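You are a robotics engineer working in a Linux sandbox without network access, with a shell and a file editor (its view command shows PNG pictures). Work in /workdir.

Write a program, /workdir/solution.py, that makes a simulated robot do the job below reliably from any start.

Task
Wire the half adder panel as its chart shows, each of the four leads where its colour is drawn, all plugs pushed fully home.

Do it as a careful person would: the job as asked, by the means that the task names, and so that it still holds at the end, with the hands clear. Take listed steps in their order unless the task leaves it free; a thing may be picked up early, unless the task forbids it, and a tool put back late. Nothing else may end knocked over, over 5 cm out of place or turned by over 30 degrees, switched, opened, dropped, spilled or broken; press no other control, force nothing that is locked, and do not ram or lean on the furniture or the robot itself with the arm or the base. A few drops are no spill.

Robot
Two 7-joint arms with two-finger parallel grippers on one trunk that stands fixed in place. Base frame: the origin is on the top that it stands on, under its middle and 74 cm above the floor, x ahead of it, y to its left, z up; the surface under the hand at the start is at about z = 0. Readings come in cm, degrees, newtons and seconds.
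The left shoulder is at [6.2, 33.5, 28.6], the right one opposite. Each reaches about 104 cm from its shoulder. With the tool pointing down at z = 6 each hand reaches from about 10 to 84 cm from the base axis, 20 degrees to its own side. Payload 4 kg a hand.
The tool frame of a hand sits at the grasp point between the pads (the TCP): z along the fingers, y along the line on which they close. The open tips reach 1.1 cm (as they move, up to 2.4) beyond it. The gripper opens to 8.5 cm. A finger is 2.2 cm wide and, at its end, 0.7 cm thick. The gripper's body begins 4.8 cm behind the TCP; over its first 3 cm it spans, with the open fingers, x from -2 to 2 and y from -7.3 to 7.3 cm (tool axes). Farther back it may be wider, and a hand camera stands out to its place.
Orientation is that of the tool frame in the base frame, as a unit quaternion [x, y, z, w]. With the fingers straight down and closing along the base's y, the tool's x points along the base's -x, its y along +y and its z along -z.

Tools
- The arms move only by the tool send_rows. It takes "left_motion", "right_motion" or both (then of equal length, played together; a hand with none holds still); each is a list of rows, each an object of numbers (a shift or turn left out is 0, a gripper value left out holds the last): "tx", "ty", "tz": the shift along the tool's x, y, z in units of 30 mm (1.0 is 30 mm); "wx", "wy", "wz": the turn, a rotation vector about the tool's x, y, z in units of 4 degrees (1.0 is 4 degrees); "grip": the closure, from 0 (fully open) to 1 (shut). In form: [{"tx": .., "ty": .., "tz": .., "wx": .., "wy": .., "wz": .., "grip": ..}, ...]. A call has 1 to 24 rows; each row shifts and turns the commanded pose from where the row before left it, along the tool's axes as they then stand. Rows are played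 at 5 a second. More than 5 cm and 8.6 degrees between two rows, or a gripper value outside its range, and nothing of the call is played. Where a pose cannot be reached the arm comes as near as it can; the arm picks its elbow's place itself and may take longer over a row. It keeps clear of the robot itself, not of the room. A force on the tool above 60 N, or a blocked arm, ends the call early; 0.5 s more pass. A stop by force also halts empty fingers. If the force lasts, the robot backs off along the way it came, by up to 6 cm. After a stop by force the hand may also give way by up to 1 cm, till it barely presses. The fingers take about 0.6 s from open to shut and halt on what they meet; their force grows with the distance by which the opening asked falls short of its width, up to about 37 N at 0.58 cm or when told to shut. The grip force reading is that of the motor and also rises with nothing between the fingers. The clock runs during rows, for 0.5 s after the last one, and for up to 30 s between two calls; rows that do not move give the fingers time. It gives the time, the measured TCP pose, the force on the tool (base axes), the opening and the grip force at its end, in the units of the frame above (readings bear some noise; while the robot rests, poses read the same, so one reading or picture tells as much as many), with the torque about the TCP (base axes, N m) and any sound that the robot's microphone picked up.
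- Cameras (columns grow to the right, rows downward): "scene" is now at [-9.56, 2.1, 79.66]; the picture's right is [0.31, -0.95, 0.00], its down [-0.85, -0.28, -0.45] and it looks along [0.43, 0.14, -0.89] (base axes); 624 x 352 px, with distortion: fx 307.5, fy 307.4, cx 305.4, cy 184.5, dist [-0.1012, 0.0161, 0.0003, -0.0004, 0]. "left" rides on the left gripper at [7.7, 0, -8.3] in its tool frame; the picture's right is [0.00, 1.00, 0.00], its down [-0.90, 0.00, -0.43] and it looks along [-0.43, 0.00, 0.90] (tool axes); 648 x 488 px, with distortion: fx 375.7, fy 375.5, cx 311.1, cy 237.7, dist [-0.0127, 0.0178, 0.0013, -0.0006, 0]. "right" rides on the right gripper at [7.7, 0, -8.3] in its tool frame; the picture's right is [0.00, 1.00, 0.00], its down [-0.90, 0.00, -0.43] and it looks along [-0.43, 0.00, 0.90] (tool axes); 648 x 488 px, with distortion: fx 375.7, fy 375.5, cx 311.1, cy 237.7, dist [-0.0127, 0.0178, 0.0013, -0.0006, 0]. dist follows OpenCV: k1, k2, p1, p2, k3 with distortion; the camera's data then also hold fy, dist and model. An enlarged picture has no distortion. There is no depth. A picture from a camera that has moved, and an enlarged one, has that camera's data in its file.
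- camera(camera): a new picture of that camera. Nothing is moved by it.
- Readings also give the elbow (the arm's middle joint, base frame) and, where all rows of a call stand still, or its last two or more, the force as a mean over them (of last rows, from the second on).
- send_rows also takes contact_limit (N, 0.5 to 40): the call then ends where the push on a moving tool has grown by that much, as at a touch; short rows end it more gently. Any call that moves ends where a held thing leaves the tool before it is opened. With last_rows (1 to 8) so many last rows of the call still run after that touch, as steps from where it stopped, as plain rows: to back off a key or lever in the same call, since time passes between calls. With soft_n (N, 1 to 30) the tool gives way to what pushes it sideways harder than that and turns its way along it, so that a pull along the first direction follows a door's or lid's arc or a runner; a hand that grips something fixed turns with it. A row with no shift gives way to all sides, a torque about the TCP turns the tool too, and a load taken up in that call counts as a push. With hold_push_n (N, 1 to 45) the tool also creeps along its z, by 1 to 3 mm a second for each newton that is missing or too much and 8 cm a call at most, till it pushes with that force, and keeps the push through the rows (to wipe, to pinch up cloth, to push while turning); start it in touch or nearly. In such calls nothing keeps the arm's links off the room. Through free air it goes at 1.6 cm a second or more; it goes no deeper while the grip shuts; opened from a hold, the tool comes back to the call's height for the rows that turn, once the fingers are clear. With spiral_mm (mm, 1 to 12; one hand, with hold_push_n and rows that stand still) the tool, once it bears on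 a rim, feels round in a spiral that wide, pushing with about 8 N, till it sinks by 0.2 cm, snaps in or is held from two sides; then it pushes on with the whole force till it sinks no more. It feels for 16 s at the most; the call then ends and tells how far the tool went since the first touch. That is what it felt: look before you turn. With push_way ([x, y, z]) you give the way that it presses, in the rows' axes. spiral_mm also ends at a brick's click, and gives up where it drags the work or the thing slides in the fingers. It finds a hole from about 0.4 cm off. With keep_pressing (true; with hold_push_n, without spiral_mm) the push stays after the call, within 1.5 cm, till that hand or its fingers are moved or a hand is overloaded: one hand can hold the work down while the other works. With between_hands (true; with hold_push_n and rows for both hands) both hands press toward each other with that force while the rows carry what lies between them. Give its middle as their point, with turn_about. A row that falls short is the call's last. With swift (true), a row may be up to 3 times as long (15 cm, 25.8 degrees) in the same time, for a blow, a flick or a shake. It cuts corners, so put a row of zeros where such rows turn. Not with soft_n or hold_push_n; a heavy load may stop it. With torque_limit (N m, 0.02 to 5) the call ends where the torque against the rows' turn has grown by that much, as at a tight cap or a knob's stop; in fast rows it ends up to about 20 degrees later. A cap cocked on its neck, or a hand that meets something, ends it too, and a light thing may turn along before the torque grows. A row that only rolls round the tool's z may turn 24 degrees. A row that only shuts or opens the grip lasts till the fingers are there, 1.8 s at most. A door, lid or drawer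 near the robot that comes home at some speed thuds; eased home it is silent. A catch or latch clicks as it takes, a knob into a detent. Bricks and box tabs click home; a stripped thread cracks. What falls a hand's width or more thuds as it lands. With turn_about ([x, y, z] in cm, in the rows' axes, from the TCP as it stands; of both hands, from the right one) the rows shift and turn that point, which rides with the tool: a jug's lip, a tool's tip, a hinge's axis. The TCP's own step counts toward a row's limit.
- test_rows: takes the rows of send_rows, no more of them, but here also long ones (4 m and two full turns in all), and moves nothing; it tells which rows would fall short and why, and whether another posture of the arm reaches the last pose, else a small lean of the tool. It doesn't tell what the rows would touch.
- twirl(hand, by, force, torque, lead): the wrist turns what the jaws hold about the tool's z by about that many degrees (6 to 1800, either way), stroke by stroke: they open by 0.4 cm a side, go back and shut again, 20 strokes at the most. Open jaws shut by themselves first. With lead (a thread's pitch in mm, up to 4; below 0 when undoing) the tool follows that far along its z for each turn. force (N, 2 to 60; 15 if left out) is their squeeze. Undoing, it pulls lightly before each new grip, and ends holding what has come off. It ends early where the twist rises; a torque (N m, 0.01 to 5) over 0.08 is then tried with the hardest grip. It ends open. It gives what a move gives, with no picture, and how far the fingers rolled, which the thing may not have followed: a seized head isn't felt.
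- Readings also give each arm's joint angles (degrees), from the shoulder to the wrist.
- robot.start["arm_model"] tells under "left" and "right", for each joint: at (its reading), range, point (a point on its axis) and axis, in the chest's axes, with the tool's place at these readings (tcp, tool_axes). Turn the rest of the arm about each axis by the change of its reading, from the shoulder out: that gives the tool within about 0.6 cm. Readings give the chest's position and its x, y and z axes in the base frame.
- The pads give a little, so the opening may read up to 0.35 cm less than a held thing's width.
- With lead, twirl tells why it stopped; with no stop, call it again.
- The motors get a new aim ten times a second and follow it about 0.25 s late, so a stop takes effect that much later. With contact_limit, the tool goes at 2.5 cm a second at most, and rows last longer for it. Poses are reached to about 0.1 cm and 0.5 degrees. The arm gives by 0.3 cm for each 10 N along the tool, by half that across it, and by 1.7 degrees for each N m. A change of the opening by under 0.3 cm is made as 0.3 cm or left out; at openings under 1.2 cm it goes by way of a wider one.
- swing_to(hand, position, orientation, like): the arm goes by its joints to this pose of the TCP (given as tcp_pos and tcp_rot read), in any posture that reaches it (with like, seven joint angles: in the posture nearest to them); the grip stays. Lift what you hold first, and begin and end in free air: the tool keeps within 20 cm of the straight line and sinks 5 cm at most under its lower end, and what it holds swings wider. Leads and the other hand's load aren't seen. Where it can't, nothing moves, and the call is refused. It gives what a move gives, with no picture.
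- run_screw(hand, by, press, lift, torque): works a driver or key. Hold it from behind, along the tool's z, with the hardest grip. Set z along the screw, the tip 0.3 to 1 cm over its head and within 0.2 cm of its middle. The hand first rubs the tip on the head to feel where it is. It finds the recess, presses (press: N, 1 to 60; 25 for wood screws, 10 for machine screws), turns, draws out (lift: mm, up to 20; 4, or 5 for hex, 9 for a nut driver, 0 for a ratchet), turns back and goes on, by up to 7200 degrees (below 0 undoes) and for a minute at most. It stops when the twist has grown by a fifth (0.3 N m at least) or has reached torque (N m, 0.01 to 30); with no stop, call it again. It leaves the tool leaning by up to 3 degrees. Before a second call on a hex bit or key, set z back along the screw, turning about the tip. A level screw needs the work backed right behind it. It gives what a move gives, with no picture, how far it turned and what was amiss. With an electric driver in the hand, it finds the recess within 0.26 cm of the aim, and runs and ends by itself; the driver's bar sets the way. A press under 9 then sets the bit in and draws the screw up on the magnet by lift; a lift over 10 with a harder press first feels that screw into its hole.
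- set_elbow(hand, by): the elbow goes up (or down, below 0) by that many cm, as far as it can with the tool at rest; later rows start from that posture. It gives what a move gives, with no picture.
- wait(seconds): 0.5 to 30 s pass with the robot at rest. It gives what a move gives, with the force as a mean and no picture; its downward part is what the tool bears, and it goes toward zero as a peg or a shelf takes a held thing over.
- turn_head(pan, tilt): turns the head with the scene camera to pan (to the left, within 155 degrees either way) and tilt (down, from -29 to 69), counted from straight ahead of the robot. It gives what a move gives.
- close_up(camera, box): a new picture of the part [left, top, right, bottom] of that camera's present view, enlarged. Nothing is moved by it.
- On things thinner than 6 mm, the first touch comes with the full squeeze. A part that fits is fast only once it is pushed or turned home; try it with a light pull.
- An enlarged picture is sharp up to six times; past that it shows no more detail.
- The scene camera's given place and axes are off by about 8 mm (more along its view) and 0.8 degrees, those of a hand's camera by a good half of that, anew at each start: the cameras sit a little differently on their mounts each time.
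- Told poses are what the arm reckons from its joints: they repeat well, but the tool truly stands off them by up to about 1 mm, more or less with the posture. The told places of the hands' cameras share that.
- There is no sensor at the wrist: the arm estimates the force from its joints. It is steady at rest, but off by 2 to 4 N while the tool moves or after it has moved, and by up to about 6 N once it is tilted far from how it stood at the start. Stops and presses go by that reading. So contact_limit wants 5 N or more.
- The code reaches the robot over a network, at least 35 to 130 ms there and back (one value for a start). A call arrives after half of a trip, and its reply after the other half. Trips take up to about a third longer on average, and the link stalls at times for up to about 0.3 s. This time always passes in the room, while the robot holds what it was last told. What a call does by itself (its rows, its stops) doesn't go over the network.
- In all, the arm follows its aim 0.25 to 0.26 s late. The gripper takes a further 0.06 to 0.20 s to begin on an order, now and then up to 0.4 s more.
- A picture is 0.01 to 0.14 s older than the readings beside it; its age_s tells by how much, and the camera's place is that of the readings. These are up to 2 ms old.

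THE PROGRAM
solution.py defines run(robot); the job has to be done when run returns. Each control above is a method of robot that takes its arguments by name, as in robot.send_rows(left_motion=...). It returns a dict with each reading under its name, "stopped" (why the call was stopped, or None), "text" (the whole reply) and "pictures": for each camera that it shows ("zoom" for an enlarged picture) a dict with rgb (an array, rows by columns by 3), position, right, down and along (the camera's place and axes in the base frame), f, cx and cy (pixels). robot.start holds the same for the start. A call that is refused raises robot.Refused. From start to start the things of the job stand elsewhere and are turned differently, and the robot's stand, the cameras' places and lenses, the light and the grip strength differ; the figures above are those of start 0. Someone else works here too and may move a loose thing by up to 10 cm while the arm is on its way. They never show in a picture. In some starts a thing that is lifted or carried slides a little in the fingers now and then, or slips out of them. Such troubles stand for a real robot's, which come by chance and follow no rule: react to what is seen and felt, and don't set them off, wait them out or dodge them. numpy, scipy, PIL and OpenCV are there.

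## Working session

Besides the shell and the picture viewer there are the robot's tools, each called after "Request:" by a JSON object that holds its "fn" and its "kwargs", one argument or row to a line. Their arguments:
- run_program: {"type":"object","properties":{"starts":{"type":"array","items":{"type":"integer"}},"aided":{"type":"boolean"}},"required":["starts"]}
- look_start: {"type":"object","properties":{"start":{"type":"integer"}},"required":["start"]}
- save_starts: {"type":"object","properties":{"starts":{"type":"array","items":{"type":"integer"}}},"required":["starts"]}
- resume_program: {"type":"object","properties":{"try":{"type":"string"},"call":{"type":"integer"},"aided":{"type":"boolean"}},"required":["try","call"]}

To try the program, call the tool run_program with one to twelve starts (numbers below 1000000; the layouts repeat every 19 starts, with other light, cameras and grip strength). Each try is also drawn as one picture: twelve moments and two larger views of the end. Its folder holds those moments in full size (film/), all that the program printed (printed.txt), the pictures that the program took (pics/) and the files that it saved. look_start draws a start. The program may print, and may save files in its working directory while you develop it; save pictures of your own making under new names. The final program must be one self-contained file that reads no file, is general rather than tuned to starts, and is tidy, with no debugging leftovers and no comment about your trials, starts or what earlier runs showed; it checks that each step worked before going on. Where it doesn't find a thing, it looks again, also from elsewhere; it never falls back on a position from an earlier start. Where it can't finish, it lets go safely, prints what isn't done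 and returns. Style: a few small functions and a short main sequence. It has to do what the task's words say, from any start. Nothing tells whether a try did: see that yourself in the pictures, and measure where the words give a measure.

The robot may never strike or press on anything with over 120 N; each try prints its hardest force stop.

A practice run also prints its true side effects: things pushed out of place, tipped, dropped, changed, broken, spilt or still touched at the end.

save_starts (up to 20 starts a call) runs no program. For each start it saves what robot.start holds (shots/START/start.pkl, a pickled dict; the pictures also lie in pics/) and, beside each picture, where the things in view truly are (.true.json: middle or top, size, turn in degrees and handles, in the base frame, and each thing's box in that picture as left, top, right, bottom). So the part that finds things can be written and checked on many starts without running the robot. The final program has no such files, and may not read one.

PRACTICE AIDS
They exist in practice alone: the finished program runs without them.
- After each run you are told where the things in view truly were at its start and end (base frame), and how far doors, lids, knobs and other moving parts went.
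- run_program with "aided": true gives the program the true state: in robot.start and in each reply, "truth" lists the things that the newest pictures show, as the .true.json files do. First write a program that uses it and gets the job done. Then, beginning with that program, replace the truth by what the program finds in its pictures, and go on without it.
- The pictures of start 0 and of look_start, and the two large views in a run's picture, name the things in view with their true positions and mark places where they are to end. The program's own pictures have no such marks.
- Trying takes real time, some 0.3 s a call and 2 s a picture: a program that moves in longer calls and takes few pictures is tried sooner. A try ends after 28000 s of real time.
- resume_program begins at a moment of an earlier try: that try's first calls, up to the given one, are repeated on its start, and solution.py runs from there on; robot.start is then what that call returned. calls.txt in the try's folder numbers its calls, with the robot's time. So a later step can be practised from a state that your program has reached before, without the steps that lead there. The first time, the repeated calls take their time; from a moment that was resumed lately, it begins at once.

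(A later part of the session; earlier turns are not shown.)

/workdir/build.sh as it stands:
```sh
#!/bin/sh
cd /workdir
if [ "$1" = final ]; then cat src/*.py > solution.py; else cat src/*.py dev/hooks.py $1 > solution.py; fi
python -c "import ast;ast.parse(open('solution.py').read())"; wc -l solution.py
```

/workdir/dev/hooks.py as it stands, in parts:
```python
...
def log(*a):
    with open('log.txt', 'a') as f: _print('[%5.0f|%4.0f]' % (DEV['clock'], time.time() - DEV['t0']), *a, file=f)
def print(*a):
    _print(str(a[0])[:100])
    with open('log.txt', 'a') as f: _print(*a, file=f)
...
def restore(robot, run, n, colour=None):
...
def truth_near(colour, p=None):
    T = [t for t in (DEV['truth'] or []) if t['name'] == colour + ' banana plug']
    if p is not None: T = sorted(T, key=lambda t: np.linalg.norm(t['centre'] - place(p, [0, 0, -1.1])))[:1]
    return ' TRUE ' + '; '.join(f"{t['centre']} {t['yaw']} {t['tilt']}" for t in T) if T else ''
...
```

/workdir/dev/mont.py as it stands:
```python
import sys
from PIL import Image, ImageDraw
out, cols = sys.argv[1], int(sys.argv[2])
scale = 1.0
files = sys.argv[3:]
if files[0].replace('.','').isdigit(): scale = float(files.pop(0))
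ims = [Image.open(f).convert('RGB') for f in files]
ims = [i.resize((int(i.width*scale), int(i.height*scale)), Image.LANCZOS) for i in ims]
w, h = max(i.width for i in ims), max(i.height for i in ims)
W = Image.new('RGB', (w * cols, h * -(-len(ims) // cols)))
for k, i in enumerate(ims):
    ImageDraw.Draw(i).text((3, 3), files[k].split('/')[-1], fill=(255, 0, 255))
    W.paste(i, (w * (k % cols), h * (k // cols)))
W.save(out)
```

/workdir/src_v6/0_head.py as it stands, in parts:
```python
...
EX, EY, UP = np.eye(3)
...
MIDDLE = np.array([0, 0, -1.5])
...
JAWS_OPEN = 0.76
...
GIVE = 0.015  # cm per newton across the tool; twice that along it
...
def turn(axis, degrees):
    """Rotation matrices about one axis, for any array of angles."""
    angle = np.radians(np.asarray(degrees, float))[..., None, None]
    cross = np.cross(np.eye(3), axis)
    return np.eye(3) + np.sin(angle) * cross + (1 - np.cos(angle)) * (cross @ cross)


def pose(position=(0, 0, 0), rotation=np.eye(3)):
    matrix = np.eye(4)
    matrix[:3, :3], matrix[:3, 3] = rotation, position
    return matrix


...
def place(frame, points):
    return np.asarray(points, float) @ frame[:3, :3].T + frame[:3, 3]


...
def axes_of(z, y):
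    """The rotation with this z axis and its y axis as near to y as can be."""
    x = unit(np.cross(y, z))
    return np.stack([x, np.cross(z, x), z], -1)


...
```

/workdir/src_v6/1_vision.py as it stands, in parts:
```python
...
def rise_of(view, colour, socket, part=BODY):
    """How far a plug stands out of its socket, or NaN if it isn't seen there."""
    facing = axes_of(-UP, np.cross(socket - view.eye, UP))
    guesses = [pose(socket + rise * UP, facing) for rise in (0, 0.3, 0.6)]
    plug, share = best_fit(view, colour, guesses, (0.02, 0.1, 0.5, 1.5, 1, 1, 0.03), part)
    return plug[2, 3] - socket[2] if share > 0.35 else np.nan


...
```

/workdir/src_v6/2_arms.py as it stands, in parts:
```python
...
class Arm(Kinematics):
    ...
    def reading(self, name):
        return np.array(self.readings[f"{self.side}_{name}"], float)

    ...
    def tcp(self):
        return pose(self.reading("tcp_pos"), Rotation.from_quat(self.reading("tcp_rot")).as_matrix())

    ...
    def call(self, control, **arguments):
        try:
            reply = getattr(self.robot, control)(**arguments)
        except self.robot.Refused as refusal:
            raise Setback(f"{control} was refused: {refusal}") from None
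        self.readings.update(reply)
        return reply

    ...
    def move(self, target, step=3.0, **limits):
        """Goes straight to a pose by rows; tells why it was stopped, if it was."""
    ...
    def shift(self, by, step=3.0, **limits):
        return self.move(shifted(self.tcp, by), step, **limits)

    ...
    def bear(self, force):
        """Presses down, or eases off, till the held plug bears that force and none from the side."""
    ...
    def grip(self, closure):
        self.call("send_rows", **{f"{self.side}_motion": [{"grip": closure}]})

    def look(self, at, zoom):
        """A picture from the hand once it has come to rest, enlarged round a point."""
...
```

```bash
cd /workdir && grep -c "no clear way\|finds no way" runs/01[79]*/log.txt runs/023*/log.txt | grep -v ":0"; grep -n -B32 -A12 "A lower: the left arm has no" runs/023_start34/log.txt | cut -c1-230 | sed 's/the force on the tool changed by as much as was asked; the commanded pose now lies on the row.s line, as far along as t/touch/'
```

```text
runs/017_start18/log.txt:2
runs/023_start17/log.txt:2
runs/023_start32/log.txt:1
runs/023_start34/log.txt:1
131-[  698|1045]  fit ['v083', 'v084', 'v085'] [0.69 0.61 0.67] c=[39.76  1.46  0.82] yaw=-37.8 tilt=91.9 d [-0.22  0.2  -0.28] [-1.4 -1. ]  TRUE [39.8, 1.5, 0.7] 146.0 94
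132-[  703|1051]  travel left n 1027 i 12 q [44. 12. -0. 88. -1. 79. 46.] tcp [34.5  4.4 33.2]
133-[  710|1059]  fit ['v086', 'v087', 'v088'] [0.75 0.78 0.78] c=[36.69  2.41  0.95] yaw=51.5 tilt=75.6 d [-0.02  0.17  0.11] [ -2.5 -13.3]  TRUE [36.7, 2.4, 1.1] 52.0 76
134-[  710|1060]  fit ['v086', 'v087', 'v088'] [0.66 0.62 0.71] c=[39.78  1.47  0.74] yaw=-37.9 tilt=95.3 d [-0.06  0.19 -0.24] [-0.6  4.3]  TRUE [39.8, 1.5, 0.7] 146.0 94
135-[  710|1064]  plan_pick -> ('left', 'c=[39.78  1.47  0.75] yaw=-37.9 tilt=95.3')
136-[  720|1069]  travel left n 62 i 1 q [  6.  43.  -3.  98. -39.  70. 143.] tcp [40.6  9.1 13.4]
137-[  725|1074]  fit ['v089', 'v090'] [0.69 0.7 ] c=[39.72  1.48  0.72] yaw=-38.0 tilt=95.2 d [-0.03  0.05  0.02] [-0.1 -0.1]  TRUE [39.8, 1.5, 0.7] 146.0 94
138-[  731|1078]  fit ['v089', 'v090', 'v091'] [0.68 0.69 0.72] c=[39.72  1.47  0.69] yaw=-38.0 tilt=95.3 d [-0.06 -0.01  0.  ] [0.  0.1]  TRUE [39.8, 1.5, 0.7] 146.0 94
139-[  735|1083]  grip 1.29 38.8 F [-0.6  1.3  4.4] tcp [40.94  3.06  2.8 ]
140-[  740|1094]  plan_pick -> ('left', 'c=[36.69  2.42  0.85] yaw=51.5 tilt=75.6')
141-[  752|1115]  travel left n 92 i 17 q [ 53.  36.  -1. 119.  40.  68.  20.] tcp [34.2 25.3 14.2]
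142-[  753|1119]  held v092 c=[34.72 27.16 12.35] yaw=-56.6 tilt=0.2 pitch -0.2 d [0. 0. 0.]  TRUE [35.1, 27.6, 11.8] 112.0 11
143-[  758|1131]  sight_socket -> [34.72 27.3   3.31]
144-[  761|1137]  held v095 c=[34.71 27.24  6.42] yaw=175.7 tilt=0.2 pitch 0.2 d [ 0. -0.  0.]  TRUE [35.1, 27.6, 5.9] 112.0 11
145-[  761|1137] sweep NOTE
146-[  763|1140]   STOP left send_rows stopped in row 1 (left hand): touchh [ 54.2  44.6   0.3 120.3  43.1  60.2  13
147-[  764|1143]   STOP left send_rows stopped in row 2 (left hand): touchh [ 53.8  44.6   0.7 121.   44.1  59.6  13
148-[  765|1146]   STOP left send_rows stopped in row 1 (left hand): touchh [ 53.8  44.9   0.7 120.7  43.9  60.   13
149-[  767|1150]   STOP left send_rows stopped in row 2 (left hand): touchh [ 54.8  44.3   0.3 122.5  43.9  58.9  11
150-[  768|1152]   STOP left send_rows stopped in row 1 (left hand): touchh [ 54.5  44.5   0.2 121.8  43.7  59.4  12
151-[  771|1160]   STOP left send_rows stopped in row 1 (left hand): touchh [ 56.3  46.2  -1.2 117.3  41.2  62.9  12
152-[  772|1163]   STOP left send_rows stopped in row 1 (left hand): touchh [ 55.9  46.5  -1.1 116.8  41.3  63.2  13
153-[  774|1166]   STOP left send_rows stopped in row 1 (left hand): touchh [ 56.1  46.2  -1.  117.5  41.7  62.7  12
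154-[  776|1174]  held v096 c=[34.72 27.14  5.9 ] yaw=8.3 tilt=5.8 pitch -5.3 d [ 0.17 -0.09  0.28]  TRUE [34.8, 27.4, 5.9] 120.0 5
155-[  781|1184]   STOP left send_rows stopped in row 10 (left hand): touch [ 53.7  45.    0.1 121.   44.1  59.7  12
156-[  782|1187]  held v097 c=[34.78 27.63  5.89] yaw=-2.2 tilt=9.4 pitch -9.2 d [0.09 0.   0.  ]  TRUE [34.8, 27.8, 5.9] 120.0 9
157-[  786|1197]  held v098 c=[34.63 27.73  6.23] yaw=-2.7 tilt=8.5 pitch -8.3 d [-0.02  0.03  0.03]  TRUE [34.7, 27.9, 6.2] 120.0 9
158-[  792|1207]   STOP left send_rows stopped in row 13 (left hand): touch [ 53.9  45.7   0.  120.7  44.1  59.7  12
159-[  793|1211]  held v099 c=[34.71 27.56  5.6 ] yaw=-7.8 tilt=10.1 pitch -10.0 d [ 0.04  0.   -0.  ]  TRUE [34.8, 27.7, 5.6] 121.0 10
160-[  796|1222]  held v100 c=[34.82 27.73  6.22] yaw=-5.6 tilt=10.3 pitch -10.2 d [-0.   -0.02 -0.05]  TRUE [34.9, 27.8, 6.2] 121.0 11
161-[  796|1222]  entered False [ 0.06 -0.02  0.46] F [10.8 -0.4  4.7]
162-[  796|1222] draw_out NOTE
163:A lower: the left arm has no clear way
164-[  801|1233] lay_down 
165-[  820|1280]  travel left n 138 i 4 q [  12.   24.    4.  122.   26.   56. -147.] tcp [33.  40.4 13.8]
166-[  825|1290]  release c=[31.98 42.12  0.94] yaw=-150.2 tilt=90.3 F [-1.6 -0.5  5. ]
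167-[  833|1300]  withdrawn F [-1.4  0.2 -0.8]
168-[  833|1300] plug_in ======== yellow 1 cpu 169
169-[  837|1307]  travel left n 726 i 18 q [  48.   12.   -1.   88.    1.   80. -124.] tcp [32.5  3.8 32.9]
170-[  848|1323]  travel left n 734 i 0 q [  72.   20.   -0.   78.    1.   83. -147.] tcp [20.4 -9.2 32.8]
171-[  861|1339]  travel left n 543 i 20 q [  58.   11.    1.   98.   16.   86. -134.] tcp [29.6 11.9 30.8]
172-[  874|1359]  travel left n 303 i 23 q [  35.    2.    3.  108.   18.   82. -126.] tcp [32.5 27.6 30.8]
173-[  880|1369]  find v110 yellow ['c=[37.03 47.53  0.6 ] yaw=131.9 tilt=91.6', 'c=[32.07 42.42  0.61] yaw=-160.3 tilt=89.6', 'c=[31.67 45.45  2.71] yaw=-152.9 tilt=87.3', 'c=[38.12 37.66  0.26] yaw=-113.8 tilt=90.5']  TRUE [37.0
174-[  888|1380]  travel left n 299 i 20 q [  22.    5.   -0.  104.   22.   75. -104.] tcp [39.8 31.  31.4]
175-[  895|1388]  fit ['v113', 'v114', 'v115'] [0.89 0.9  0.89] c=[36.98 47.49  0.58] yaw=133.2 tilt=90.0 d [-0.02  0.12 -0.29] [-3.3  0.1]  TRUE [37.0, 47.5, 0.6] -47.0 90
```

```bash
cd /workdir && python dev/mont.py pics/m.png 3 0.65 runs/023_start34/v091.png runs/023_start34/v092.png runs/023_start34/v095.png runs/023_start34/v096.png runs/023_start34/v099.png runs/023_start34/v090.png
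```

```text
(no output)
```

View /workdir/pics/m.png

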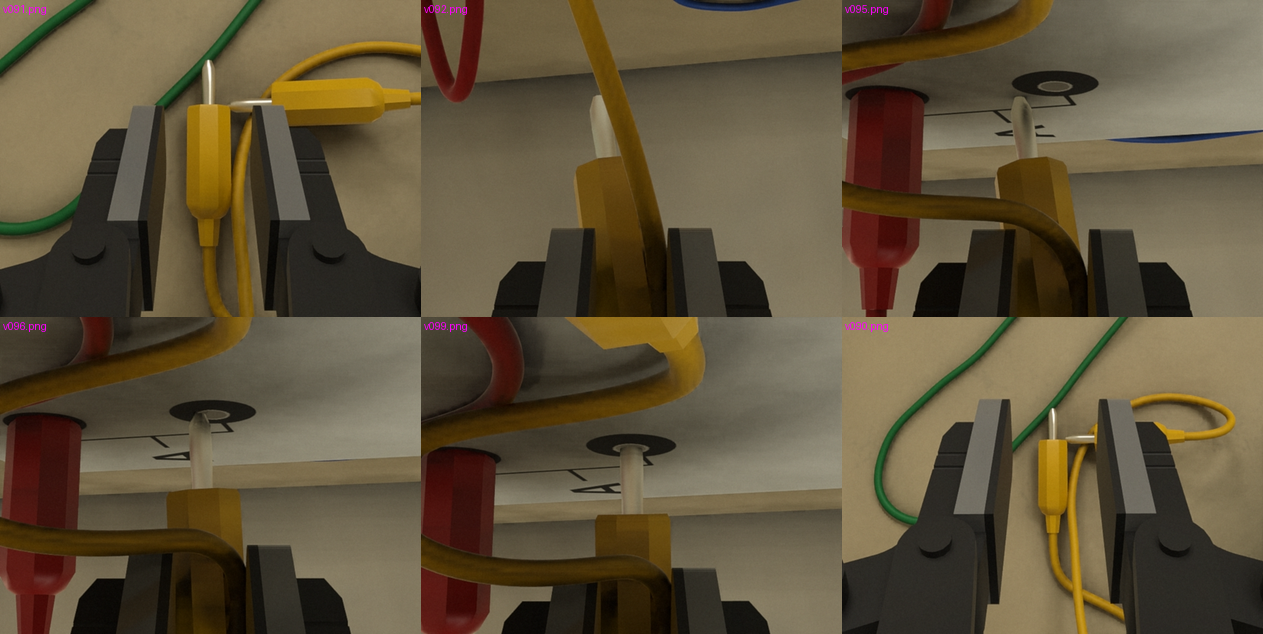

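```bash
cd /workdir && F=$(for r in runs/023_start*; do grep -E "NOTE rise 0\.[3-9]" $r/log.txt | awk -v r=$r '{n=substr($NF,2)+0; if (n!=p+1) print r"/"$NF".png"; p=n}'; done); echo $F | tr ' ' '\n'; python dev/mont.py pics/m.png 4 0.6 $F
```

```text
runs/023_start19/v198.png
runs/023_start19/v222.png
runs/023_start20/v051.png
runs/023_start21/v082.png
runs/023_start21/v118.png
runs/023_start21/v178.png
runs/023_start26/v091.png
runs/023_start26/v109.png
runs/023_start26/v176.png
runs/023_start26/v191.png
runs/023_start26/v280.png
runs/023_start31/v155.png
runs/023_start31/v180.png
runs/023_start37/v170.png
runs/023_start37/v218.png
```

View /workdir/pics/m.png

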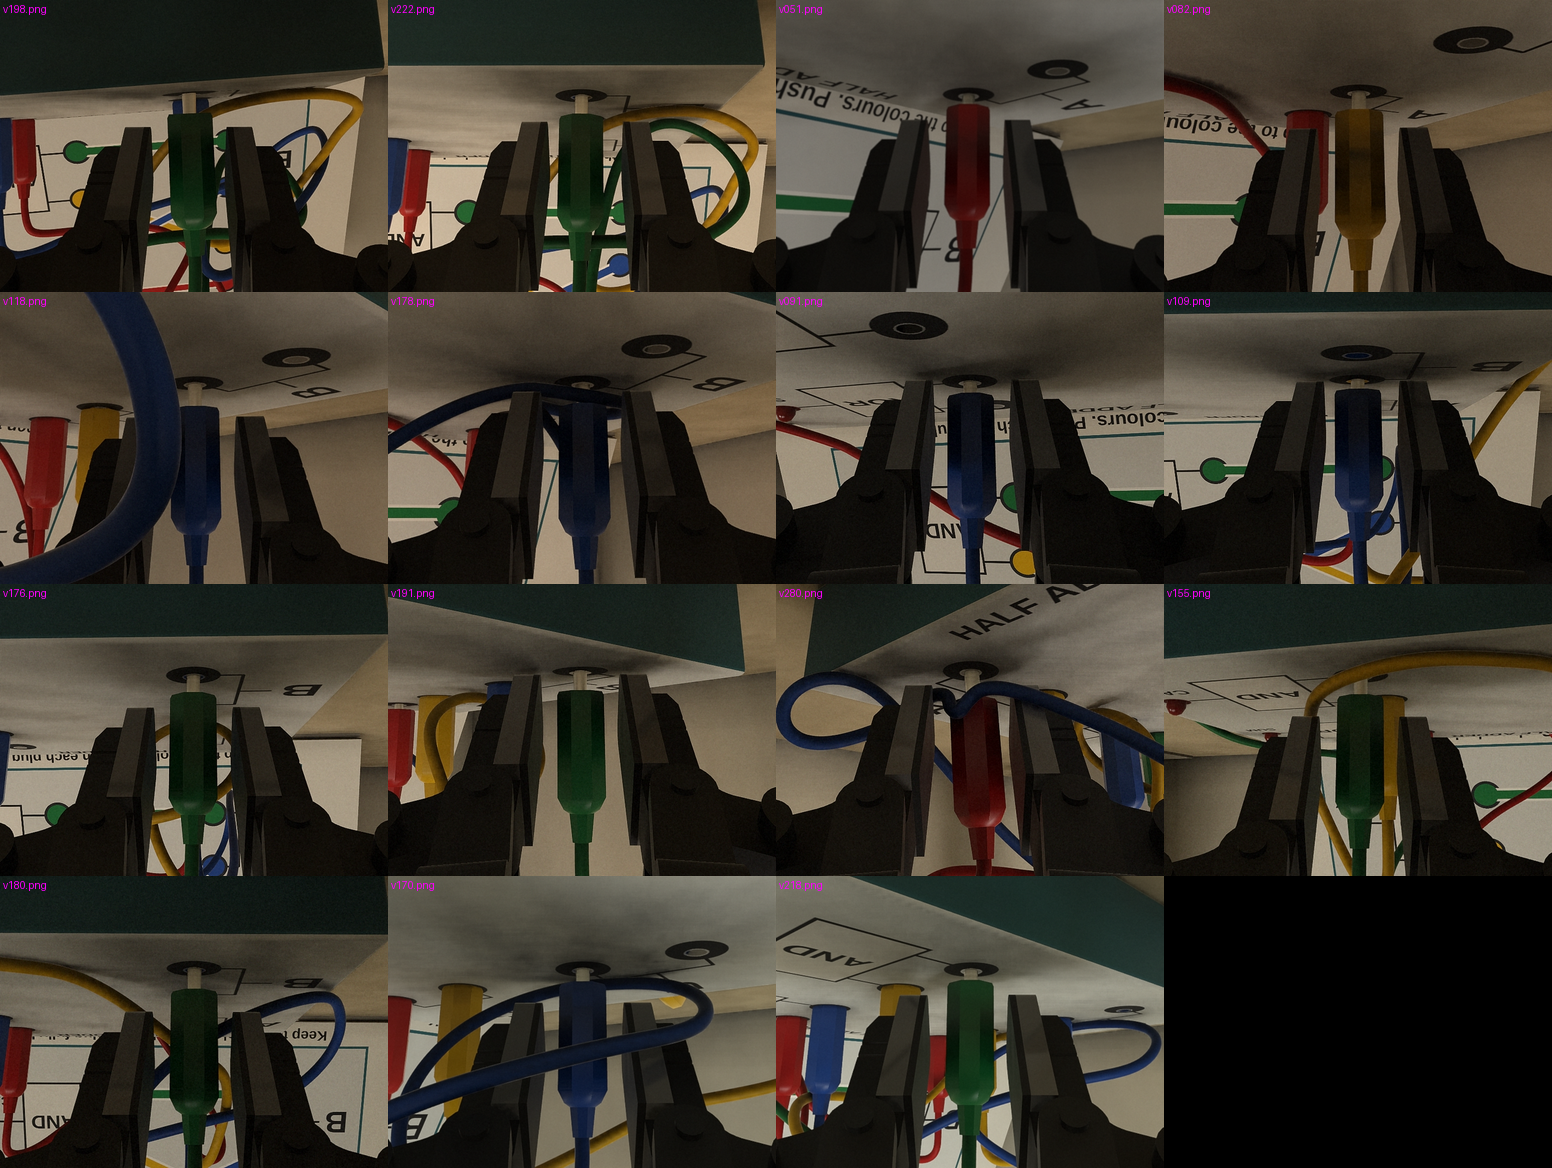

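```bash
cd /workdir && for rv in 19:v198 19:v222 20:v051 21:v082 21:v118 26:v091 26:v109 26:v176 26:v191 31:v155 31:v180 37:v170 37:v218; do r=${rv%:*}; v=${rv#*:}; echo "== $rv"; grep -B6 -A7 "NOTE rise.* $v" runs/023_start$r/log.txt | grep -v "tail\|STOP\|release\|withdrawn" | cut -c13-150; done
```

```text
== 19:v198
  held v194 c=[27.13 17.05  6.29] yaw=-162.3 tilt=1.1 pitch -0.3 d [ 0.   -0.01 -0.01]  TRUE [26.9, 17.2, 6.3] 178.0 5
  held v195 c=[26.91 17.18  5.85] yaw=-177.0 tilt=1.2 pitch -0.1 d [ 0.    0.   -0.01]  TRUE [26.7, 17.3, 5.9] 178.0 5
  held v196 c=[27.03 17.03  6.23] yaw=-159.5 tilt=1.3 pitch -0.5 d [0.   0.01 0.01]  TRUE [26.8, 17.1, 6.3] 178.0 5
  held v197 c=[27.5  16.99  5.41] yaw=-168.9 tilt=1.1 pitch -0.2 d [0.   0.   0.01]  TRUE [27.2, 17.1, 5.5] 178.0 5
  entered True [ 0.44 -0.06 -0.47] F [-2.3 -4.5  3.6]
  bear 33 n 11 F [-0.6 -1.5 28.9] tcp [25.16 16.92  6.3 ]
 NOTE rise 0.52 (0.6) v198
  grip 1.3 31.1 F [ 0.6  2.7 -1.6] tcp [24.84 17.04  6.36]
  bear 36 n 10 F [-3.  -1.2 33.6] tcp [25.06 17.16  5.54]
 NOTE rise 0.46 (0.5) v199
  grip 1.22 30.7 F [ 0.8  2.  -5.5] tcp [24.74 17.31  6.31]
  bear 39 n 11 F [-1.5 -1.8 37.4] tcp [24.8  17.19  5.54]
== 19:v222
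 sweep NOTE
  held v220 c=[26.92 17.08  6.2 ] yaw=-89.0 tilt=7.2 pitch -7.2 d [ 0.18 -0.07  0.03]  TRUE [26.9, 17.2, 6.3] 131.0 7
  held v221 c=[27.38 17.15  5.43] yaw=-86.4 tilt=7.8 pitch -7.8 d [ 0.03 -0.   -0.02]  TRUE [27.4, 17.2, 5.5] 131.0 7
  entered True [-0.12 -0.01 -0.43] F [1.8 1.4 5.1]
  bear 33 n 9 F [-2.1 -1.  29.9] tcp [25.44 17.2   6.61]
 NOTE rise 0.63 (0.7) v222
  grip 1.22 30.7 F [ 1.   3.4 -4.1] tcp [25.07 17.1   7.03]
   TEXT heard: snap snap
  bear 36 n 12 F [-2.1 -1.3 33.5] tcp [25.24 17.17  5.82]
 NOTE rise -0.02 (0.0) v223
== 20:v051
  sight_socket -> [37.94 17.43  3.37]
  held v048 c=[37.97 17.38  6.24] yaw=-44.9 tilt=0.5 pitch -0.5 d [ 0.01 -0.03  0.02]  TRUE [37.9, 17.2, 6.3] 172.0 0
  held v049 c=[37.98 17.39  6.23] yaw=-9.3 tilt=0.3 pitch -0.2 d [-0.01 -0.01  0.  ]  TRUE [37.9, 17.2, 6.3] 172.0 0
  held v050 c=[37.95 17.49  5.43] yaw=-16.2 tilt=0.9 pitch -0.8 d [ 0.02 -0.    0.  ]  TRUE [37.9, 17.3, 5.5] 173.0 1
  entered True [-0.    0.03 -0.44] F [ 0.6 -1.5  5.3]
  bear 33 n 11 F [-2.5 -2.2 30.6] tcp [36.89 16.14  7.07]
 NOTE rise 0.42 (0.4) v051
  grip 1.28 25.8 F [ 1.4 -1.4  0.6] tcp [36.58 15.99  6.81]
   TEXT heard: snap snap
  bear 36 n 12 F [-1.9 -3.4 31.2] tcp [36.67 15.91  6.01]
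 NOTE rise -0.01 (0.0) v052
== 21:v082
  sight_socket -> [34.63 32.3   3.37]
  held v079 c=[34.71 32.3   6.31] yaw=-104.6 tilt=0.9 pitch -0.6 d [-0.01 -0.02  0.04]  TRUE [34.8, 32.2, 6.4] -59.0 1
  held v080 c=[34.69 32.29  6.31] yaw=-80.3 tilt=2.0 pitch -1.8 d [0.04 0.01 0.  ]  TRUE [34.8, 32.2, 6.4] -59.0 1
  held v081 c=[34.7  32.3   5.42] yaw=-78.6 tilt=1.8 pitch -1.7 d [ 0.    0.   -0.02]  TRUE [34.8, 32.2, 5.5] -59.0 2
  entered True [-0.02 -0.01 -0.46] F [ 0.5 -0.1  2. ]
  bear 33 n 12 F [-0.4 -2.5 29.9] tcp [33.31 31.43  6.75]
 NOTE rise 0.58 (0.6) v082
  grip 1.25 28.9 F [-0.2  1.7 -0.8] tcp [32.99 31.17  6.67]
  bear 36 n 12 F [-1.3 -2.  31.4] tcp [33.19 31.36  6.2 ]
 NOTE rise 0.50 (0.5) v083
  grip 1.25 29.2 F [-0.5  1.9 -0.9] tcp [33.   31.29  6.88]
   TEXT heard: snap snap
== 21:v118
  held v114 c=[30.28 32.3   6.29] yaw=-68.4 tilt=0.7 pitch -0.6 d [0.   0.03 0.01]  TRUE [30.4, 32.3, 6.3] 179.0 1
  held v115 c=[30.26 32.35  5.85] yaw=-91.8 tilt=0.2 pitch -0.2 d [ 0.   -0.04 -0.05]  TRUE [30.4, 32.4, 5.8] 179.0 1
  held v116 c=[30.31 32.36  6.34] yaw=-51.9 tilt=1.7 pitch -1.7 d [0.03 0.05 0.02]  TRUE [30.5, 32.4, 6.4] 180.0 1
  held v117 c=[30.25 32.36  5.45] yaw=-55.0 tilt=1.3 pitch -1.3 d [-0.    0.03 -0.02]  TRUE [30.4, 32.3, 5.5] 179.0 4
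  entered True [ 0.    0.06 -0.43] F [1.2 2.  2. ]
  bear 33 n 12 F [-0.7 -0.9 28.1] tcp [29.16 31.12  6.66]
 NOTE rise 0.71 (0.7) v118
  grip 1.25 29.0 F [1.  1.6 0.1] tcp [28.71 30.71  6.53]
  bear 36 n 12 F [-2.5 -1.5 31.2] tcp [28.98 30.96  5.82]
 NOTE rise 0.66 (0.7) v119
  grip 1.25 28.7 F [ 1.7  2.6 -0.3] tcp [28.81 30.69  6.74]
 draw_out NOTE
== 26:v091
  sight_socket -> [34.5   8.89  3.36]
  held v088 c=[34.46  8.94  6.24] yaw=92.1 tilt=1.8 pitch 1.7 d [-0.03  0.03  0.  ]  TRUE [34.7, 8.8, 6.2] -105.0 0
  held v089 c=[34.45  8.94  6.24] yaw=164.0 tilt=0.8 pitch 0.0 d [0.04 0.   0.  ]  TRUE [34.7, 8.8, 6.2] -105.0 0
  held v090 c=[34.52  8.9   5.43] yaw=-111.0 tilt=2.3 pitch -2.3 d [ 0.05 -0.02 -0.03]  TRUE [34.8, 8.8, 5.4] -105.0 2
  entered True [-0.08  0.05 -0.44] F [ 1.7 -0.3  6.5]
  bear 33 n 11 F [-1.9 -1.2 31.3] tcp [32.95  9.28  5.82]
 NOTE rise 0.47 (0.4) v091
  grip 1.23 25.7 F [ 1.  -2.  -0.6] tcp [32.63  9.36  6.78]
  bear 36 n 10 F [-3.3 -1.7 34.7] tcp [32.87  9.3   5.84]
 NOTE rise 0.37 (0.3) v092
  grip 1.23 25.5 F [ 0.9 -1.8 -1.2] tcp [32.37  9.31  6.46]
   TEXT heard: snap snap
== 26:v109
  held v106 c=[30.13 17.3   6.26] yaw=0.7 tilt=0.2 pitch 0.0 d [-0.01 -0.02  0.  ]  TRUE [30.4, 17.2, 6.3] 89.0 0
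 sweep NOTE
  held v107 c=[30.09 17.28  6.3 ] yaw=64.1 tilt=1.4 pitch 1.3 d [-0.04 -0.02 -0.02]  TRUE [30.3, 17.2, 6.3] 89.0 0
  held v108 c=[30.02 17.31  5.44] yaw=40.6 tilt=0.9 pitch 0.6 d [0.03 0.04 0.05]  TRUE [30.3, 17.2, 5.5] 89.0 1
  entered True [-0.03  0.01 -0.43] F [-0.1 -1.8  3.8]
  bear 33 n 11 F [-1.6 -1.5 29.6] tcp [28.38 17.18  5.7 ]
 NOTE rise 0.34 (0.3) v109
  grip 1.23 25.9 F [ 0.7 -1.4 -1.2] tcp [28.06 17.13  6.39]
   TEXT heard: snap snap
  bear 36 n 10 F [-1.5  0.1 33.3] tcp [28.2  17.22  5.7 ]
 NOTE rise -0.00 (0.0) v110
== 26:v176
 sweep NOTE
  held v174 c=[26.86 17.28  6.25] yaw=-91.4 tilt=6.7 pitch -6.7 d [0.14 0.01 0.02]  TRUE [26.9, 17.2, 6.4] -42.0 5
  held v175 c=[27.24 17.23  5.34] yaw=-97.3 tilt=5.0 pitch -4.9 d [-0.04 -0.01  0.02]  TRUE [27.3, 17.2, 5.5] -42.0 4
  entered True [ 0.14  0.02 -0.52] F [ 4.3 -0.4  3.1]
  bear 33 n 9 F [-1.3 -2.2 29.5] tcp [25.46 17.19  6.69]
 NOTE rise 0.63 (0.6) v176
  grip 1.29 25.5 F [ 0.3 -0.5 -1.3] tcp [24.98 17.06  6.89]
  bear 36 n 10 F [-2.5 -1.5 33.2] tcp [25.23 17.2   5.8 ]
 NOTE rise 0.54 (0.5) v177
  grip 1.23 26.1 F [ 0.7 -0.9 -0.9] tcp [24.74 17.09  6.79]
  bear 39 n 11 F [-2.3 -1.1 36.4] tcp [25.05 17.18  5.79]
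== 26:v191
  held v188 c=[27.   17.3   5.86] yaw=-49.8 tilt=0.8 pitch -0.8 d [ 0.02 -0.02  0.02]  TRUE [27.4, 17.4, 5.9] -1.0 0
  held v189 c=[26.86 17.21  6.24] yaw=-37.6 tilt=1.3 pitch -1.3 d [ 0.    0.06 -0.  ]  TRUE [27.2, 17.3, 6.3] -1.0 1
  held v190 c=[26.78 17.08  5.41] yaw=101.4 tilt=0.5 pitch 0.4 d [-0.04 -0.05  0.  ]  TRUE [27.1, 17.2, 5.5] -1.0 0
  entered True [-0.07 -0.04 -0.47] F [-1.3 -0.7  6.3]
  bear 33 n 11 F [-1.5 -2.  30.2] tcp [25.69 15.83  5.66]
 NOTE rise 0.52 (0.6) v191
  grip 1.23 26.3 F [ 1.5  0.2 -1.7] tcp [25.39 15.56  6.55]
  bear 36 n 12 F [-1.4 -1.5 33. ] tcp [25.66 15.8   5.65]
 NOTE rise 0.50 (0.6) v192
  grip 1.23 25.6 F [ 1.6 -1.2 -0.9] tcp [25.47 15.52  6.55]
 draw_out NOTE
== 31:v155
  held v152 c=[27.31  8.81  6.22] yaw=-135.5 tilt=3.2 pitch -2.8 d [-0.03  0.01  0.02]  TRUE [27.3, 8.7, 6.3] -92.0 4
 sweep NOTE
  held v153 c=[27.25  8.81  6.32] yaw=-139.3 tilt=2.9 pitch -2.4 d [-0.01  0.03 -0.04]  TRUE [27.2, 8.7, 6.4] -93.0 3
  held v154 c=[27.24  8.82  5.41] yaw=-138.4 tilt=3.5 pitch -2.9 d [ 0.01 -0.02  0.03]  TRUE [27.2, 8.7, 5.4] -94.0 4
  entered True [-0.02  0.05 -0.5 ] F [ 0.4 -1.1  6.4]
  bear 33 n 7 F [-2.2 -0.7 30.5] tcp [25.55  9.25  6.92]
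 NOTE rise 0.60 (0.6) v155
  grip 1.25 27.4 F [ 1.7  0.9 -1.9] tcp [25.11  9.44  6.93]
  bear 36 n 9 F [-2.9  0.2 32.8] tcp [25.29  9.34  6.03]
 NOTE rise 0.53 (0.5) v156
  grip 1.25 26.5 F [ 1.   0.5 -1.6] tcp [25.23  9.31  6.78]
  bear 39 n 9 F [-3.6 -1.4 37.1] tcp [25.42  9.32  5.94]
== 31:v180
 sweep NOTE
  held v178 c=[27.12 17.35  6.27] yaw=-89.4 tilt=5.8 pitch -5.8 d [ 0.11  0.02 -0.02]  TRUE [27.0, 17.2, 6.3] -45.0 6
  held v179 c=[27.36 17.37  5.45] yaw=-87.8 tilt=5.0 pitch -5.0 d [-0.02 -0.01  0.01]  TRUE [27.3, 17.2, 5.5] -45.0 5
  entered True [ 0.04 -0.01 -0.43] F [2.7 0.  5. ]
  bear 33 n 8 F [-1.1 -2.1 29.7] tcp [25.53 17.25  7.01]
 NOTE rise 0.67 (0.7) v180
  grip 1.25 26.9 F [ 2.9  0.3 -1.9] tcp [25.19 17.33  7.09]
   TEXT heard: snap snap
  bear 36 n 12 F [-2.  -0.6 31.8] tcp [25.25 17.21  5.92]
 NOTE rise -0.01 (0.0) v181
== 37:v170
  held v167 c=[25.33 37.02  6.33] yaw=-46.3 tilt=0.6 pitch -0.6 d [0.   0.01 0.  ]  TRUE [25.3, 37.2, 6.4] -126.0 1
 sweep NOTE
  held v168 c=[25.31 36.96  6.27] yaw=-31.7 tilt=2.1 pitch -2.1 d [ 0.04 -0.01 -0.01]  TRUE [25.3, 37.1, 6.3] -125.0 1
  held v169 c=[25.35 37.1   5.45] yaw=-17.0 tilt=0.6 pitch -0.6 d [-0.04  0.01  0.02]  TRUE [25.3, 37.2, 5.5] -124.0 1
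  entered True [ 0.01  0.08 -0.42] F [0.5 2.2 3.9]
  bear 33 n 12 F [-1.1 -2.6 28.3] tcp [24.54 35.84  7.01]
 NOTE rise 0.47 (0.5) v170
  grip 1.25 36.2 F [-0.7  1.   1.7] tcp [24.33 35.29  6.88]
   TEXT heard: snap snap
  bear 36 n 12 F [-2.9 -5.5 27.2] tcp [24.24 35.29  6.05]
 NOTE rise -0.04 (0.0) v171
== 37:v218
  sight_socket -> [22.08 28.58  3.38]
  held v215 c=[22.11 28.62  6.3 ] yaw=-60.5 tilt=1.5 pitch -1.4 d [ 0.02  0.01 -0.02]  TRUE [22.1, 28.8, 6.4] -45.0 1
  held v216 c=[22.1  28.63  6.32] yaw=-60.9 tilt=2.0 pitch -1.9 d [ 0.02  0.01 -0.01]  TRUE [22.1, 28.8, 6.4] -45.0 1
  held v217 c=[22.18 28.67  5.35] yaw=-63.9 tilt=2.0 pitch -1.9 d [ 0.   -0.    0.04]  TRUE [22.1, 28.8, 5.4] -45.0 1
  entered True [ 0.02  0.06 -0.54] F [-0.2  3.1  5.5]
  bear 33 n 11 F [-0.5 -1.4 29. ] tcp [20.91 27.52  6.81]
 NOTE rise 0.40 (0.4) v218
  grip 1.25 36.0 F [-3.9 -2.2  2. ] tcp [20.65 27.16  6.8 ]
   TEXT heard: snap snap
  bear 36 n 12 F [-3.3 -5.1 29.1] tcp [20.62 27.27  5.8 ]
 NOTE rise -0.01 (0.0) v219
```

```bash
cd /workdir && cat dev/x_stir.py; cat dev/callno.py; python dev/callno.py 023_start26:90 023_start26:190 023_start21:117 023_start31:154; for r in runs/023_start*; do echo -n "$r "; grep -m3 " grip 1\." $r/log.txt | awk '{for(i=1;i<=NF;i++) if($i=="grip") printf "%s ", $(i+2)}'; grep " bear 33" $r/log.txt | awk '{for(i=1;i<=NF;i++) if($i=="n") printf " n%s", $(i+1)}'; echo; done
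```

```text
CASES = {215: ('019_start7', 41, 'red'), 784: ('019_start7', 128, 'blue'), 1018: ('019_start7', 167, 'green'), 446: ('019_start10', 75, 'yellow'),
         575: ('019_start14', 95, 'blue'), 931: ('019_start14', 142, 'blue'), 332: ('017_start15', 55, 'red'), 1063: ('019_start9', 179, 'red')}
def run(robot):
    name, n, colour = CASES[min(CASES, key=lambda t: abs(t - robot.start['clock']))]
    arms, arm, room = restore(robot, name, n, colour)
    arm.hold = np.linalg.inv(pose(arm.plug[:3, 3], arm.plug[:3, :3])) @ arm.tcp
    index = int(np.argmin([np.linalg.norm(room.socket(i) - arm.tip) for i in range(8)]))
    socket = room.socket(index)
    socket = sight_socket([arm.look(socket, 3)], socket)
    middle = socket + 0.1 * UP
    arm.aim(middle, contact_limit=8)
    arm.look(socket + UP, 1.8)
    for way in circle(4) @ axes_of(UP, arm.tcp[:3, 1]).T:
        steps = [shifted(arm.tcp, middle - arm.tip + reach * way) for reach in np.arange(0.5, 3.1, 0.5)]
        reach = 0.5 * np.cumprod(arm.has_room(steps)).sum()
        log('stroke', way, reach)
        if reach > 0.9:
            arm.aim(middle + reach * way, contact_limit=8)
            arm.look(socket + UP, 1.8)
            arm.aim(middle, contact_limit=8)
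            arm.look(socket + UP, 1.8)
    print(enter(arm, socket) and push_home(arm, index, socket))
import sys,re,glob
def callno(run,n):
    L=[l.split() for l in open(f'/workdir/runs/{run}/calls.txt') if l[0].isdigit()]
    P=[l for l in L if l[3] in ('camera','close_up')]
    extra=len(P)-len(glob.glob(f'/workdir/runs/{run}/v*.png'))
    return P[n-1+extra], extra
for a in sys.argv[1:]:
    run,n=a.split(':'); print(a,callno(run,int(n)))
023_start26:90 (['381', '587.7', 's', 'close_up'], 2)
023_start26:190 (['960', '1391.3', 's', 'close_up'], 2)
023_start21:117 (['598', '940.9', 's', 'close_up'], 2)
023_start31:154 (['719', '1207.3', 's', 'close_up'], 2)
runs/023_start17 37.6 37.9 37.8  n10 n12 n7 n8 n7 n6 n8 n7 n4
runs/023_start19 30.8 30.7 30.5  n10 n11 n12 n10 n12 n9 n10 n11 n9
runs/023_start20 25.8 25.4 26.1  n10 n11 n11 n9 n11 n9 n11 n11 n10
runs/023_start21 29.4 28.8 29.0  n12 n12 n12 n12 n6 n12 n12 n12 n12 n9 n6 n8 n7 n7 n6 n6
runs/023_start23 23.2 22.7 22.3  n8 n12 n12 n10 n5 n8 n7 n7 n9 n9 n10
runs/023_start25 36.7 36.7 36.5  n10 n12 n10 n9 n11 n9 n11 n9 n9
runs/023_start26 26.1 25.1 25.9  n10 n12 n12 n11 n11 n10 n9 n9 n11 n12 n12 n12 n10 n12 n12 n11
runs/023_start29 29.2 29.9 30.0  n12 n12 n12 n11 n10 n10 n10 n8 n6
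runs/023_start31 26.4 26.3 27.5  n12 n10 n12 n7 n8 n8 n9 n7 n8 n8 n11
runs/023_start32 
runs/023_start34 38.4 39.1 38.3  n11 n7 n7 n7 n6 n7 n6 n9
runs/023_start37 35.8 35.8 35.8  n12 n12 n8 n12 n12 n12 n11 n12
```

```bash
cd /workdir && cat > dev/x_push.py <<'EOF'


CASES = {588: ('023_start26', 90, 'blue'), 1391: ('023_start26', 190, 'green'), 941: ('023_start21', 117, 'blue'), 1207: ('023_start31', 154, 'green')}
def state(arm, tag=''):
    log(tag, 'tcp', arm.tcp[:3, 3], 'F', arm.reading('contact_force') - arm.unloaded, 'M', arm.reading('moment'), 'w', arm.reading('gripper_width'), arm.reading('gripper_force'))
def peek(arm, socket):
    v = arm.look(socket + 1.5 * UP, 2.2); log('   peek', v.name, truth_near(arm.lead, arm.plug))
    return v
def run(robot):
    name, n, colour = CASES[min(CASES, key=lambda t: abs(t - robot.start['clock']))]
    arms, arm, room = restore(robot, name, n, colour)
    index = int(np.argmin([np.linalg.norm(room.socket(i) - arm.tip) for i in range(8)]))
    socket = room.socket(index)
    arm.unloaded = arm.reading('contact_force') - 5 * UP
    arm.shift((arm.tip - place(arm.plug, MIDDLE)) * [1, 1, 0])
    state(arm, 'start')
    experiment(arm, socket)
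    arm.bear(0); arm.grip(JAWS_OPEN)
    view = arm.look(socket + 1.5 * UP, 2.2)
    rise_of(view, colour, socket)
    print(open('log.txt').read()[-90:])
EOF
cat > dev/x_e1.py <<'EOF'
def experiment(arm, socket):
    for k in range(14):
        missing, along = 42 * UP + arm.unloaded - arm.reading("contact_force"), arm.tcp[:3, 2]
        step = -1.2 * GIVE * (missing + along * (along @ missing))
        arm.shift(step / max(1, np.linalg.norm(step) / 0.25), 0.15)
        state(arm, 'step'); arm.call('wait', seconds=0.5); state(arm, '   wait')
        if k % 2: peek(arm, socket)
EOF
cat dev/x_push.py dev/x_e1.py > /tmp/x.py; ./build.sh /tmp/x.py
```

```text
1540 solution.py
```

Request:
{"fn": "resume_program", "kwargs": {
  "try": "runs/023_start26",
  "call": 381,
  "aided": true
}}

```text
start 26: the program ran to its end; ended at 642 s after 59 calls; force stops 0; side effects: none; picture: runs/025_start26/film.png
truly, at the start (base frame, cm): red patch lead middle [44.0, -8.0, 0.3]; red banana plug middle [33.5, -4.9, 0.6], turned -96.0 degrees; red banana plug middle [33.1, -8.9, 0.6], turned -96.0 degrees; yellow patch lead middle [23.3, 25.7, 0.3]; yellow banana plug middle [13.0, 22.3, 0.6], turned -61.0 degrees; yellow banana plug middle [14.9, 18.8, 0.6], turned -61.0 degrees; blue patch lead middle [33.1, 31.4, 0.3]; blue banana plug middle [25.7, 39.4, 0.6], turned -127.0 degrees; blue banana plug middle [23.3, 36.2, 0.6], turned -127.0 degrees; green patch lead middle [24.7, -9.7, 0.3]; green banana plug middle [14.6, -5.6, 0.6], turned -102.0 degrees; green banana plug middle [13.8, -9.5, 0.6], turned -102.0 degrees; half adder chart middle [62.4, 9.6, 13.3], turned -89.0 degrees; iron core middle [43.5, -29.0, 3.5], turned -85.0 degrees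; blue coil middle [27.0, -30.4, 2.3], turned -95.0 degrees
truly, at the end (base frame, cm): red patch lead middle [35.9, 4.3, 4.9]; red banana plug middle [37.9, 17.2, 4.8], turned -180.0 degrees; red banana plug middle [26.2, -8.9, 0.8], turned -35.0 degrees; yellow patch lead middle [33.9, 23.9, 3.7]; yellow banana plug middle [34.7, 17.2, 4.5], turned -91.0 degrees; blue patch lead middle [36.2, 18.7, 4.7]; blue banana plug middle [34.7, 8.8, 4.9], turned -105.0 degrees; green patch lead middle [24.7, -9.4, 0.3]; green banana plug middle [14.6, -5.6, 0.6], turned -101.0 degrees; green banana plug middle [13.8, -9.5, 0.6], turned -102.0 degrees; half adder chart middle [62.4, 9.6, 13.3], turned -89.0 degrees; iron core middle [43.5, -29.0, 3.5], turned -85.0 degrees
 775]    peek v009  TRUE [34.8, 8.8, 4.9] -105.0 1
[  642| 787] NOTE rise 0.45 (0.4) v010
```

```bash
cd /workdir && cut -c13-170 runs/025_start26/log.txt; python dev/mont.py pics/m.png 4 0.55 runs/025_start26/v00[3-9].png runs/025_start26/v010.png
```

```text
  held v001 c=[34.6   8.88  5.38] yaw=-101.2 tilt=2.7 pitch -2.7 d [0.09 0.05 0.01]  TRUE [34.8, 8.8, 5.4] -105.0 2
  held v002 c=[34.59  8.88  5.37] yaw=-103.0 tilt=4.1 pitch -4.1 d [ 0.04 -0.    0.  ]  TRUE [34.8, 8.8, 5.4] -105.0 2
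 start tcp [32.71  9.33  7.3 ] F [2.  0.3 5. ] M [0.09 0.09 0.18] w 1.23 25.4
 step tcp [32.68  9.35  7.02] F [0.5 1.7 3.5] M [-0.06  0.01  0.01] w 1.23 26.6
    wait tcp [32.68  9.35  7.02] F [0.4 1.5 3.4] M [-0.06  0.01  0.  ] w 1.23 25.8
 step tcp [32.69  9.35  6.94] F [0.  0.7 6.7] M [-0.01 -0.01  0.07] w 1.23 26.2
    wait tcp [32.69  9.35  6.94] F [0.  0.7 6.8] M [-0.01 -0.01  0.08] w 1.23 25.6
    peek v003  TRUE [34.7, 8.8, 5.1] -105.0 1
 step tcp [32.7   9.37  6.87] F [-2.3 -0.5 10.2] M [-0.03 -0.08  0.12] w 1.23 25.2
    wait tcp [32.7   9.37  6.87] F [-2.4 -0.6 10.2] M [ 0.   -0.08  0.14] w 1.23 25.4
 step tcp [32.73  9.37  6.78] F [-2.4 -0.1 12.3] M [-0.03 -0.14  0.05] w 1.23 26.2
    wait tcp [32.73  9.37  6.78] F [-2.4 -0.2 12.6] M [-0.03 -0.14  0.06] w 1.23 26.5
    peek v004  TRUE [34.8, 8.8, 4.9] -105.0 2
 step tcp [32.77  9.38  6.74] F [-4.6 -1.  16.5] M [-0.09 -0.23  0.02] w 1.23 26.0
    wait tcp [32.76  9.37  6.74] F [-4.5 -0.8 16.6] M [-0.09 -0.22  0.01] w 1.23 26.4
 step tcp [32.81  9.34  6.54] F [-3.4 -1.2 18.3] M [-0.08 -0.08  0.07] w 1.23 25.4
    wait tcp [32.81  9.34  6.54] F [-3.3 -1.1 18.3] M [-0.1  -0.07  0.05] w 1.23 25.8
    peek v005  TRUE [34.8, 8.8, 4.9] -106.0 3
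 step tcp [32.83  9.36  6.41] F [-3.6 -2.  19.9] M [-0.1  -0.14  0.17] w 1.23 26.2
    wait tcp [32.84  9.36  6.41] F [-3.4 -1.9 19.9] M [-0.1  -0.13  0.16] w 1.23 25.8
 step tcp [32.88  9.33  6.25] F [-3.9 -1.1 21.8] M [-0.1  -0.17  0.25] w 1.23 26.1
    wait tcp [32.89  9.33  6.24] F [-3.9 -1.  21.8] M [-0.11 -0.17  0.24] w 1.23 25.9
    peek v006  TRUE [34.8, 8.8, 4.9] -105.0 4
 step tcp [32.89  9.32  6.09] F [-3.7 -1.8 24.2] M [-0.07 -0.09  0.22] w 1.23 25.4
    wait tcp [32.89  9.32  6.08] F [-3.7 -1.8 24.1] M [-0.07 -0.09  0.22] w 1.23 26.1
 step tcp [32.92  9.33  5.81] F [-3.3 -1.2 24.2] M [-0.14  0.02  0.17] w 1.23 25.8
    wait tcp [32.92  9.33  5.81] F [-3.3 -1.2 23.9] M [-0.14  0.01  0.17] w 1.23 26.0
    peek v007  TRUE [34.8, 8.8, 4.9] -105.0 2
 step tcp [32.92  9.33  5.81] F [-6.  -2.5 29.9] M [-0.2   0.03  0.15] w 1.23 25.2
    wait tcp [32.92  9.33  5.81] F [-6.  -2.4 30. ] M [-0.2   0.05  0.13] w 1.23 25.7
 step tcp [32.91  9.33  5.8 ] F [-4.2 -1.4 32.9] M [-0.21  0.04  0.18] w 1.23 25.9
    wait tcp [32.91  9.33  5.8 ] F [-4.6 -1.7 33.5] M [-0.25  0.1   0.14] w 1.23 25.6
    peek v008  TRUE [34.8, 8.8, 4.9] -105.0 2
 step tcp [32.91  9.33  5.8 ] F [-5.4 -2.5 37.5] M [-0.29  0.1   0.09] w 1.23 25.5
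    wait tcp [32.91  9.33  5.8 ] F [-5.2 -2.3 37.7] M [-0.29  0.08  0.03] w 1.23 25.9
 step tcp [32.91  9.33  5.8 ] F [-2.9 -0.9 38.1] M [-0.29  0.06  0.25] w 1.23 25.8
    wait tcp [32.91  9.33  5.8 ] F [-3.  -1.1 38.4] M [-0.3   0.08  0.29] w 1.23 25.7
    peek v009  TRUE [34.8, 8.8, 4.9] -105.0 1
 NOTE rise 0.45 (0.4) v010
k v009  TRUE [34.8, 8.8, 4.9] -105.0 1
 NOTE rise 0.45 (0.4) v010
```

View /workdir/pics/m.png

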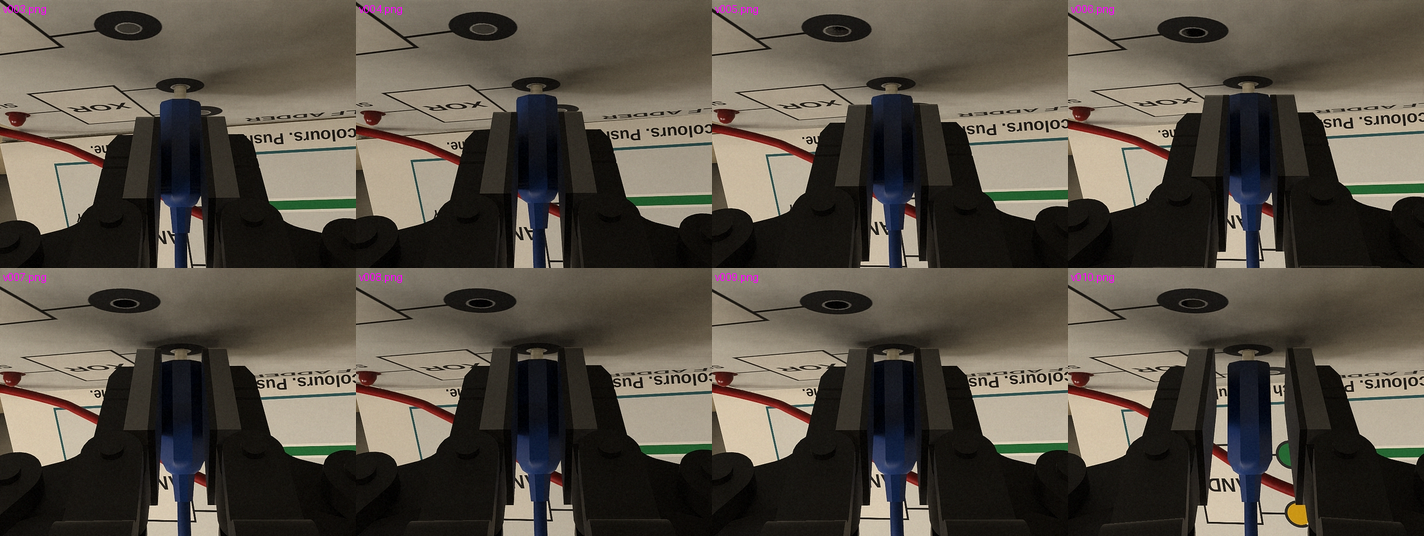

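```bash
cd /workdir && cat > dev/x_e2.py <<'EOF'
TILT, DEPTH_, UPBY = 45, 1.3, 0
def experiment(arm, socket):
    arm.bear(18); arm.bear(0); arm.grip(JAWS_OPEN)
    view = peek(arm, socket); rise = rise_of(view, arm.lead, socket)
    rotation = turn(EY, TILT - 90)
    hold = pose([0, 0, -3.35] - rotation @ [0, 0, 2.35], rotation)
    arm.move(pose(socket + rise * UP, axes_of(-UP, arm.tcp[:3, 1])) @ hold, contact_limit=12)
    arm.unloaded = arm.reading('contact_force')
    arm.grip(1.0); state(arm, 'gripped'); peek(arm, socket)
    for k in range(10):
        missing, along = 36 * UP + arm.unloaded - arm.reading("contact_force"), arm.tcp[:3, 2]
        if np.linalg.norm(missing) < 4: break
        step = -1.2 * GIVE * (missing + along * (along @ missing))
        arm.shift(step / max(1, np.linalg.norm(step) / 0.3), 0.15)
        state(arm, 'step')
        if k % 2: peek(arm, socket)
EOF
cat dev/x_push.py dev/x_e2.py > /tmp/x.py; ./build.sh /tmp/x.py
```

```text
1549 solution.py
```

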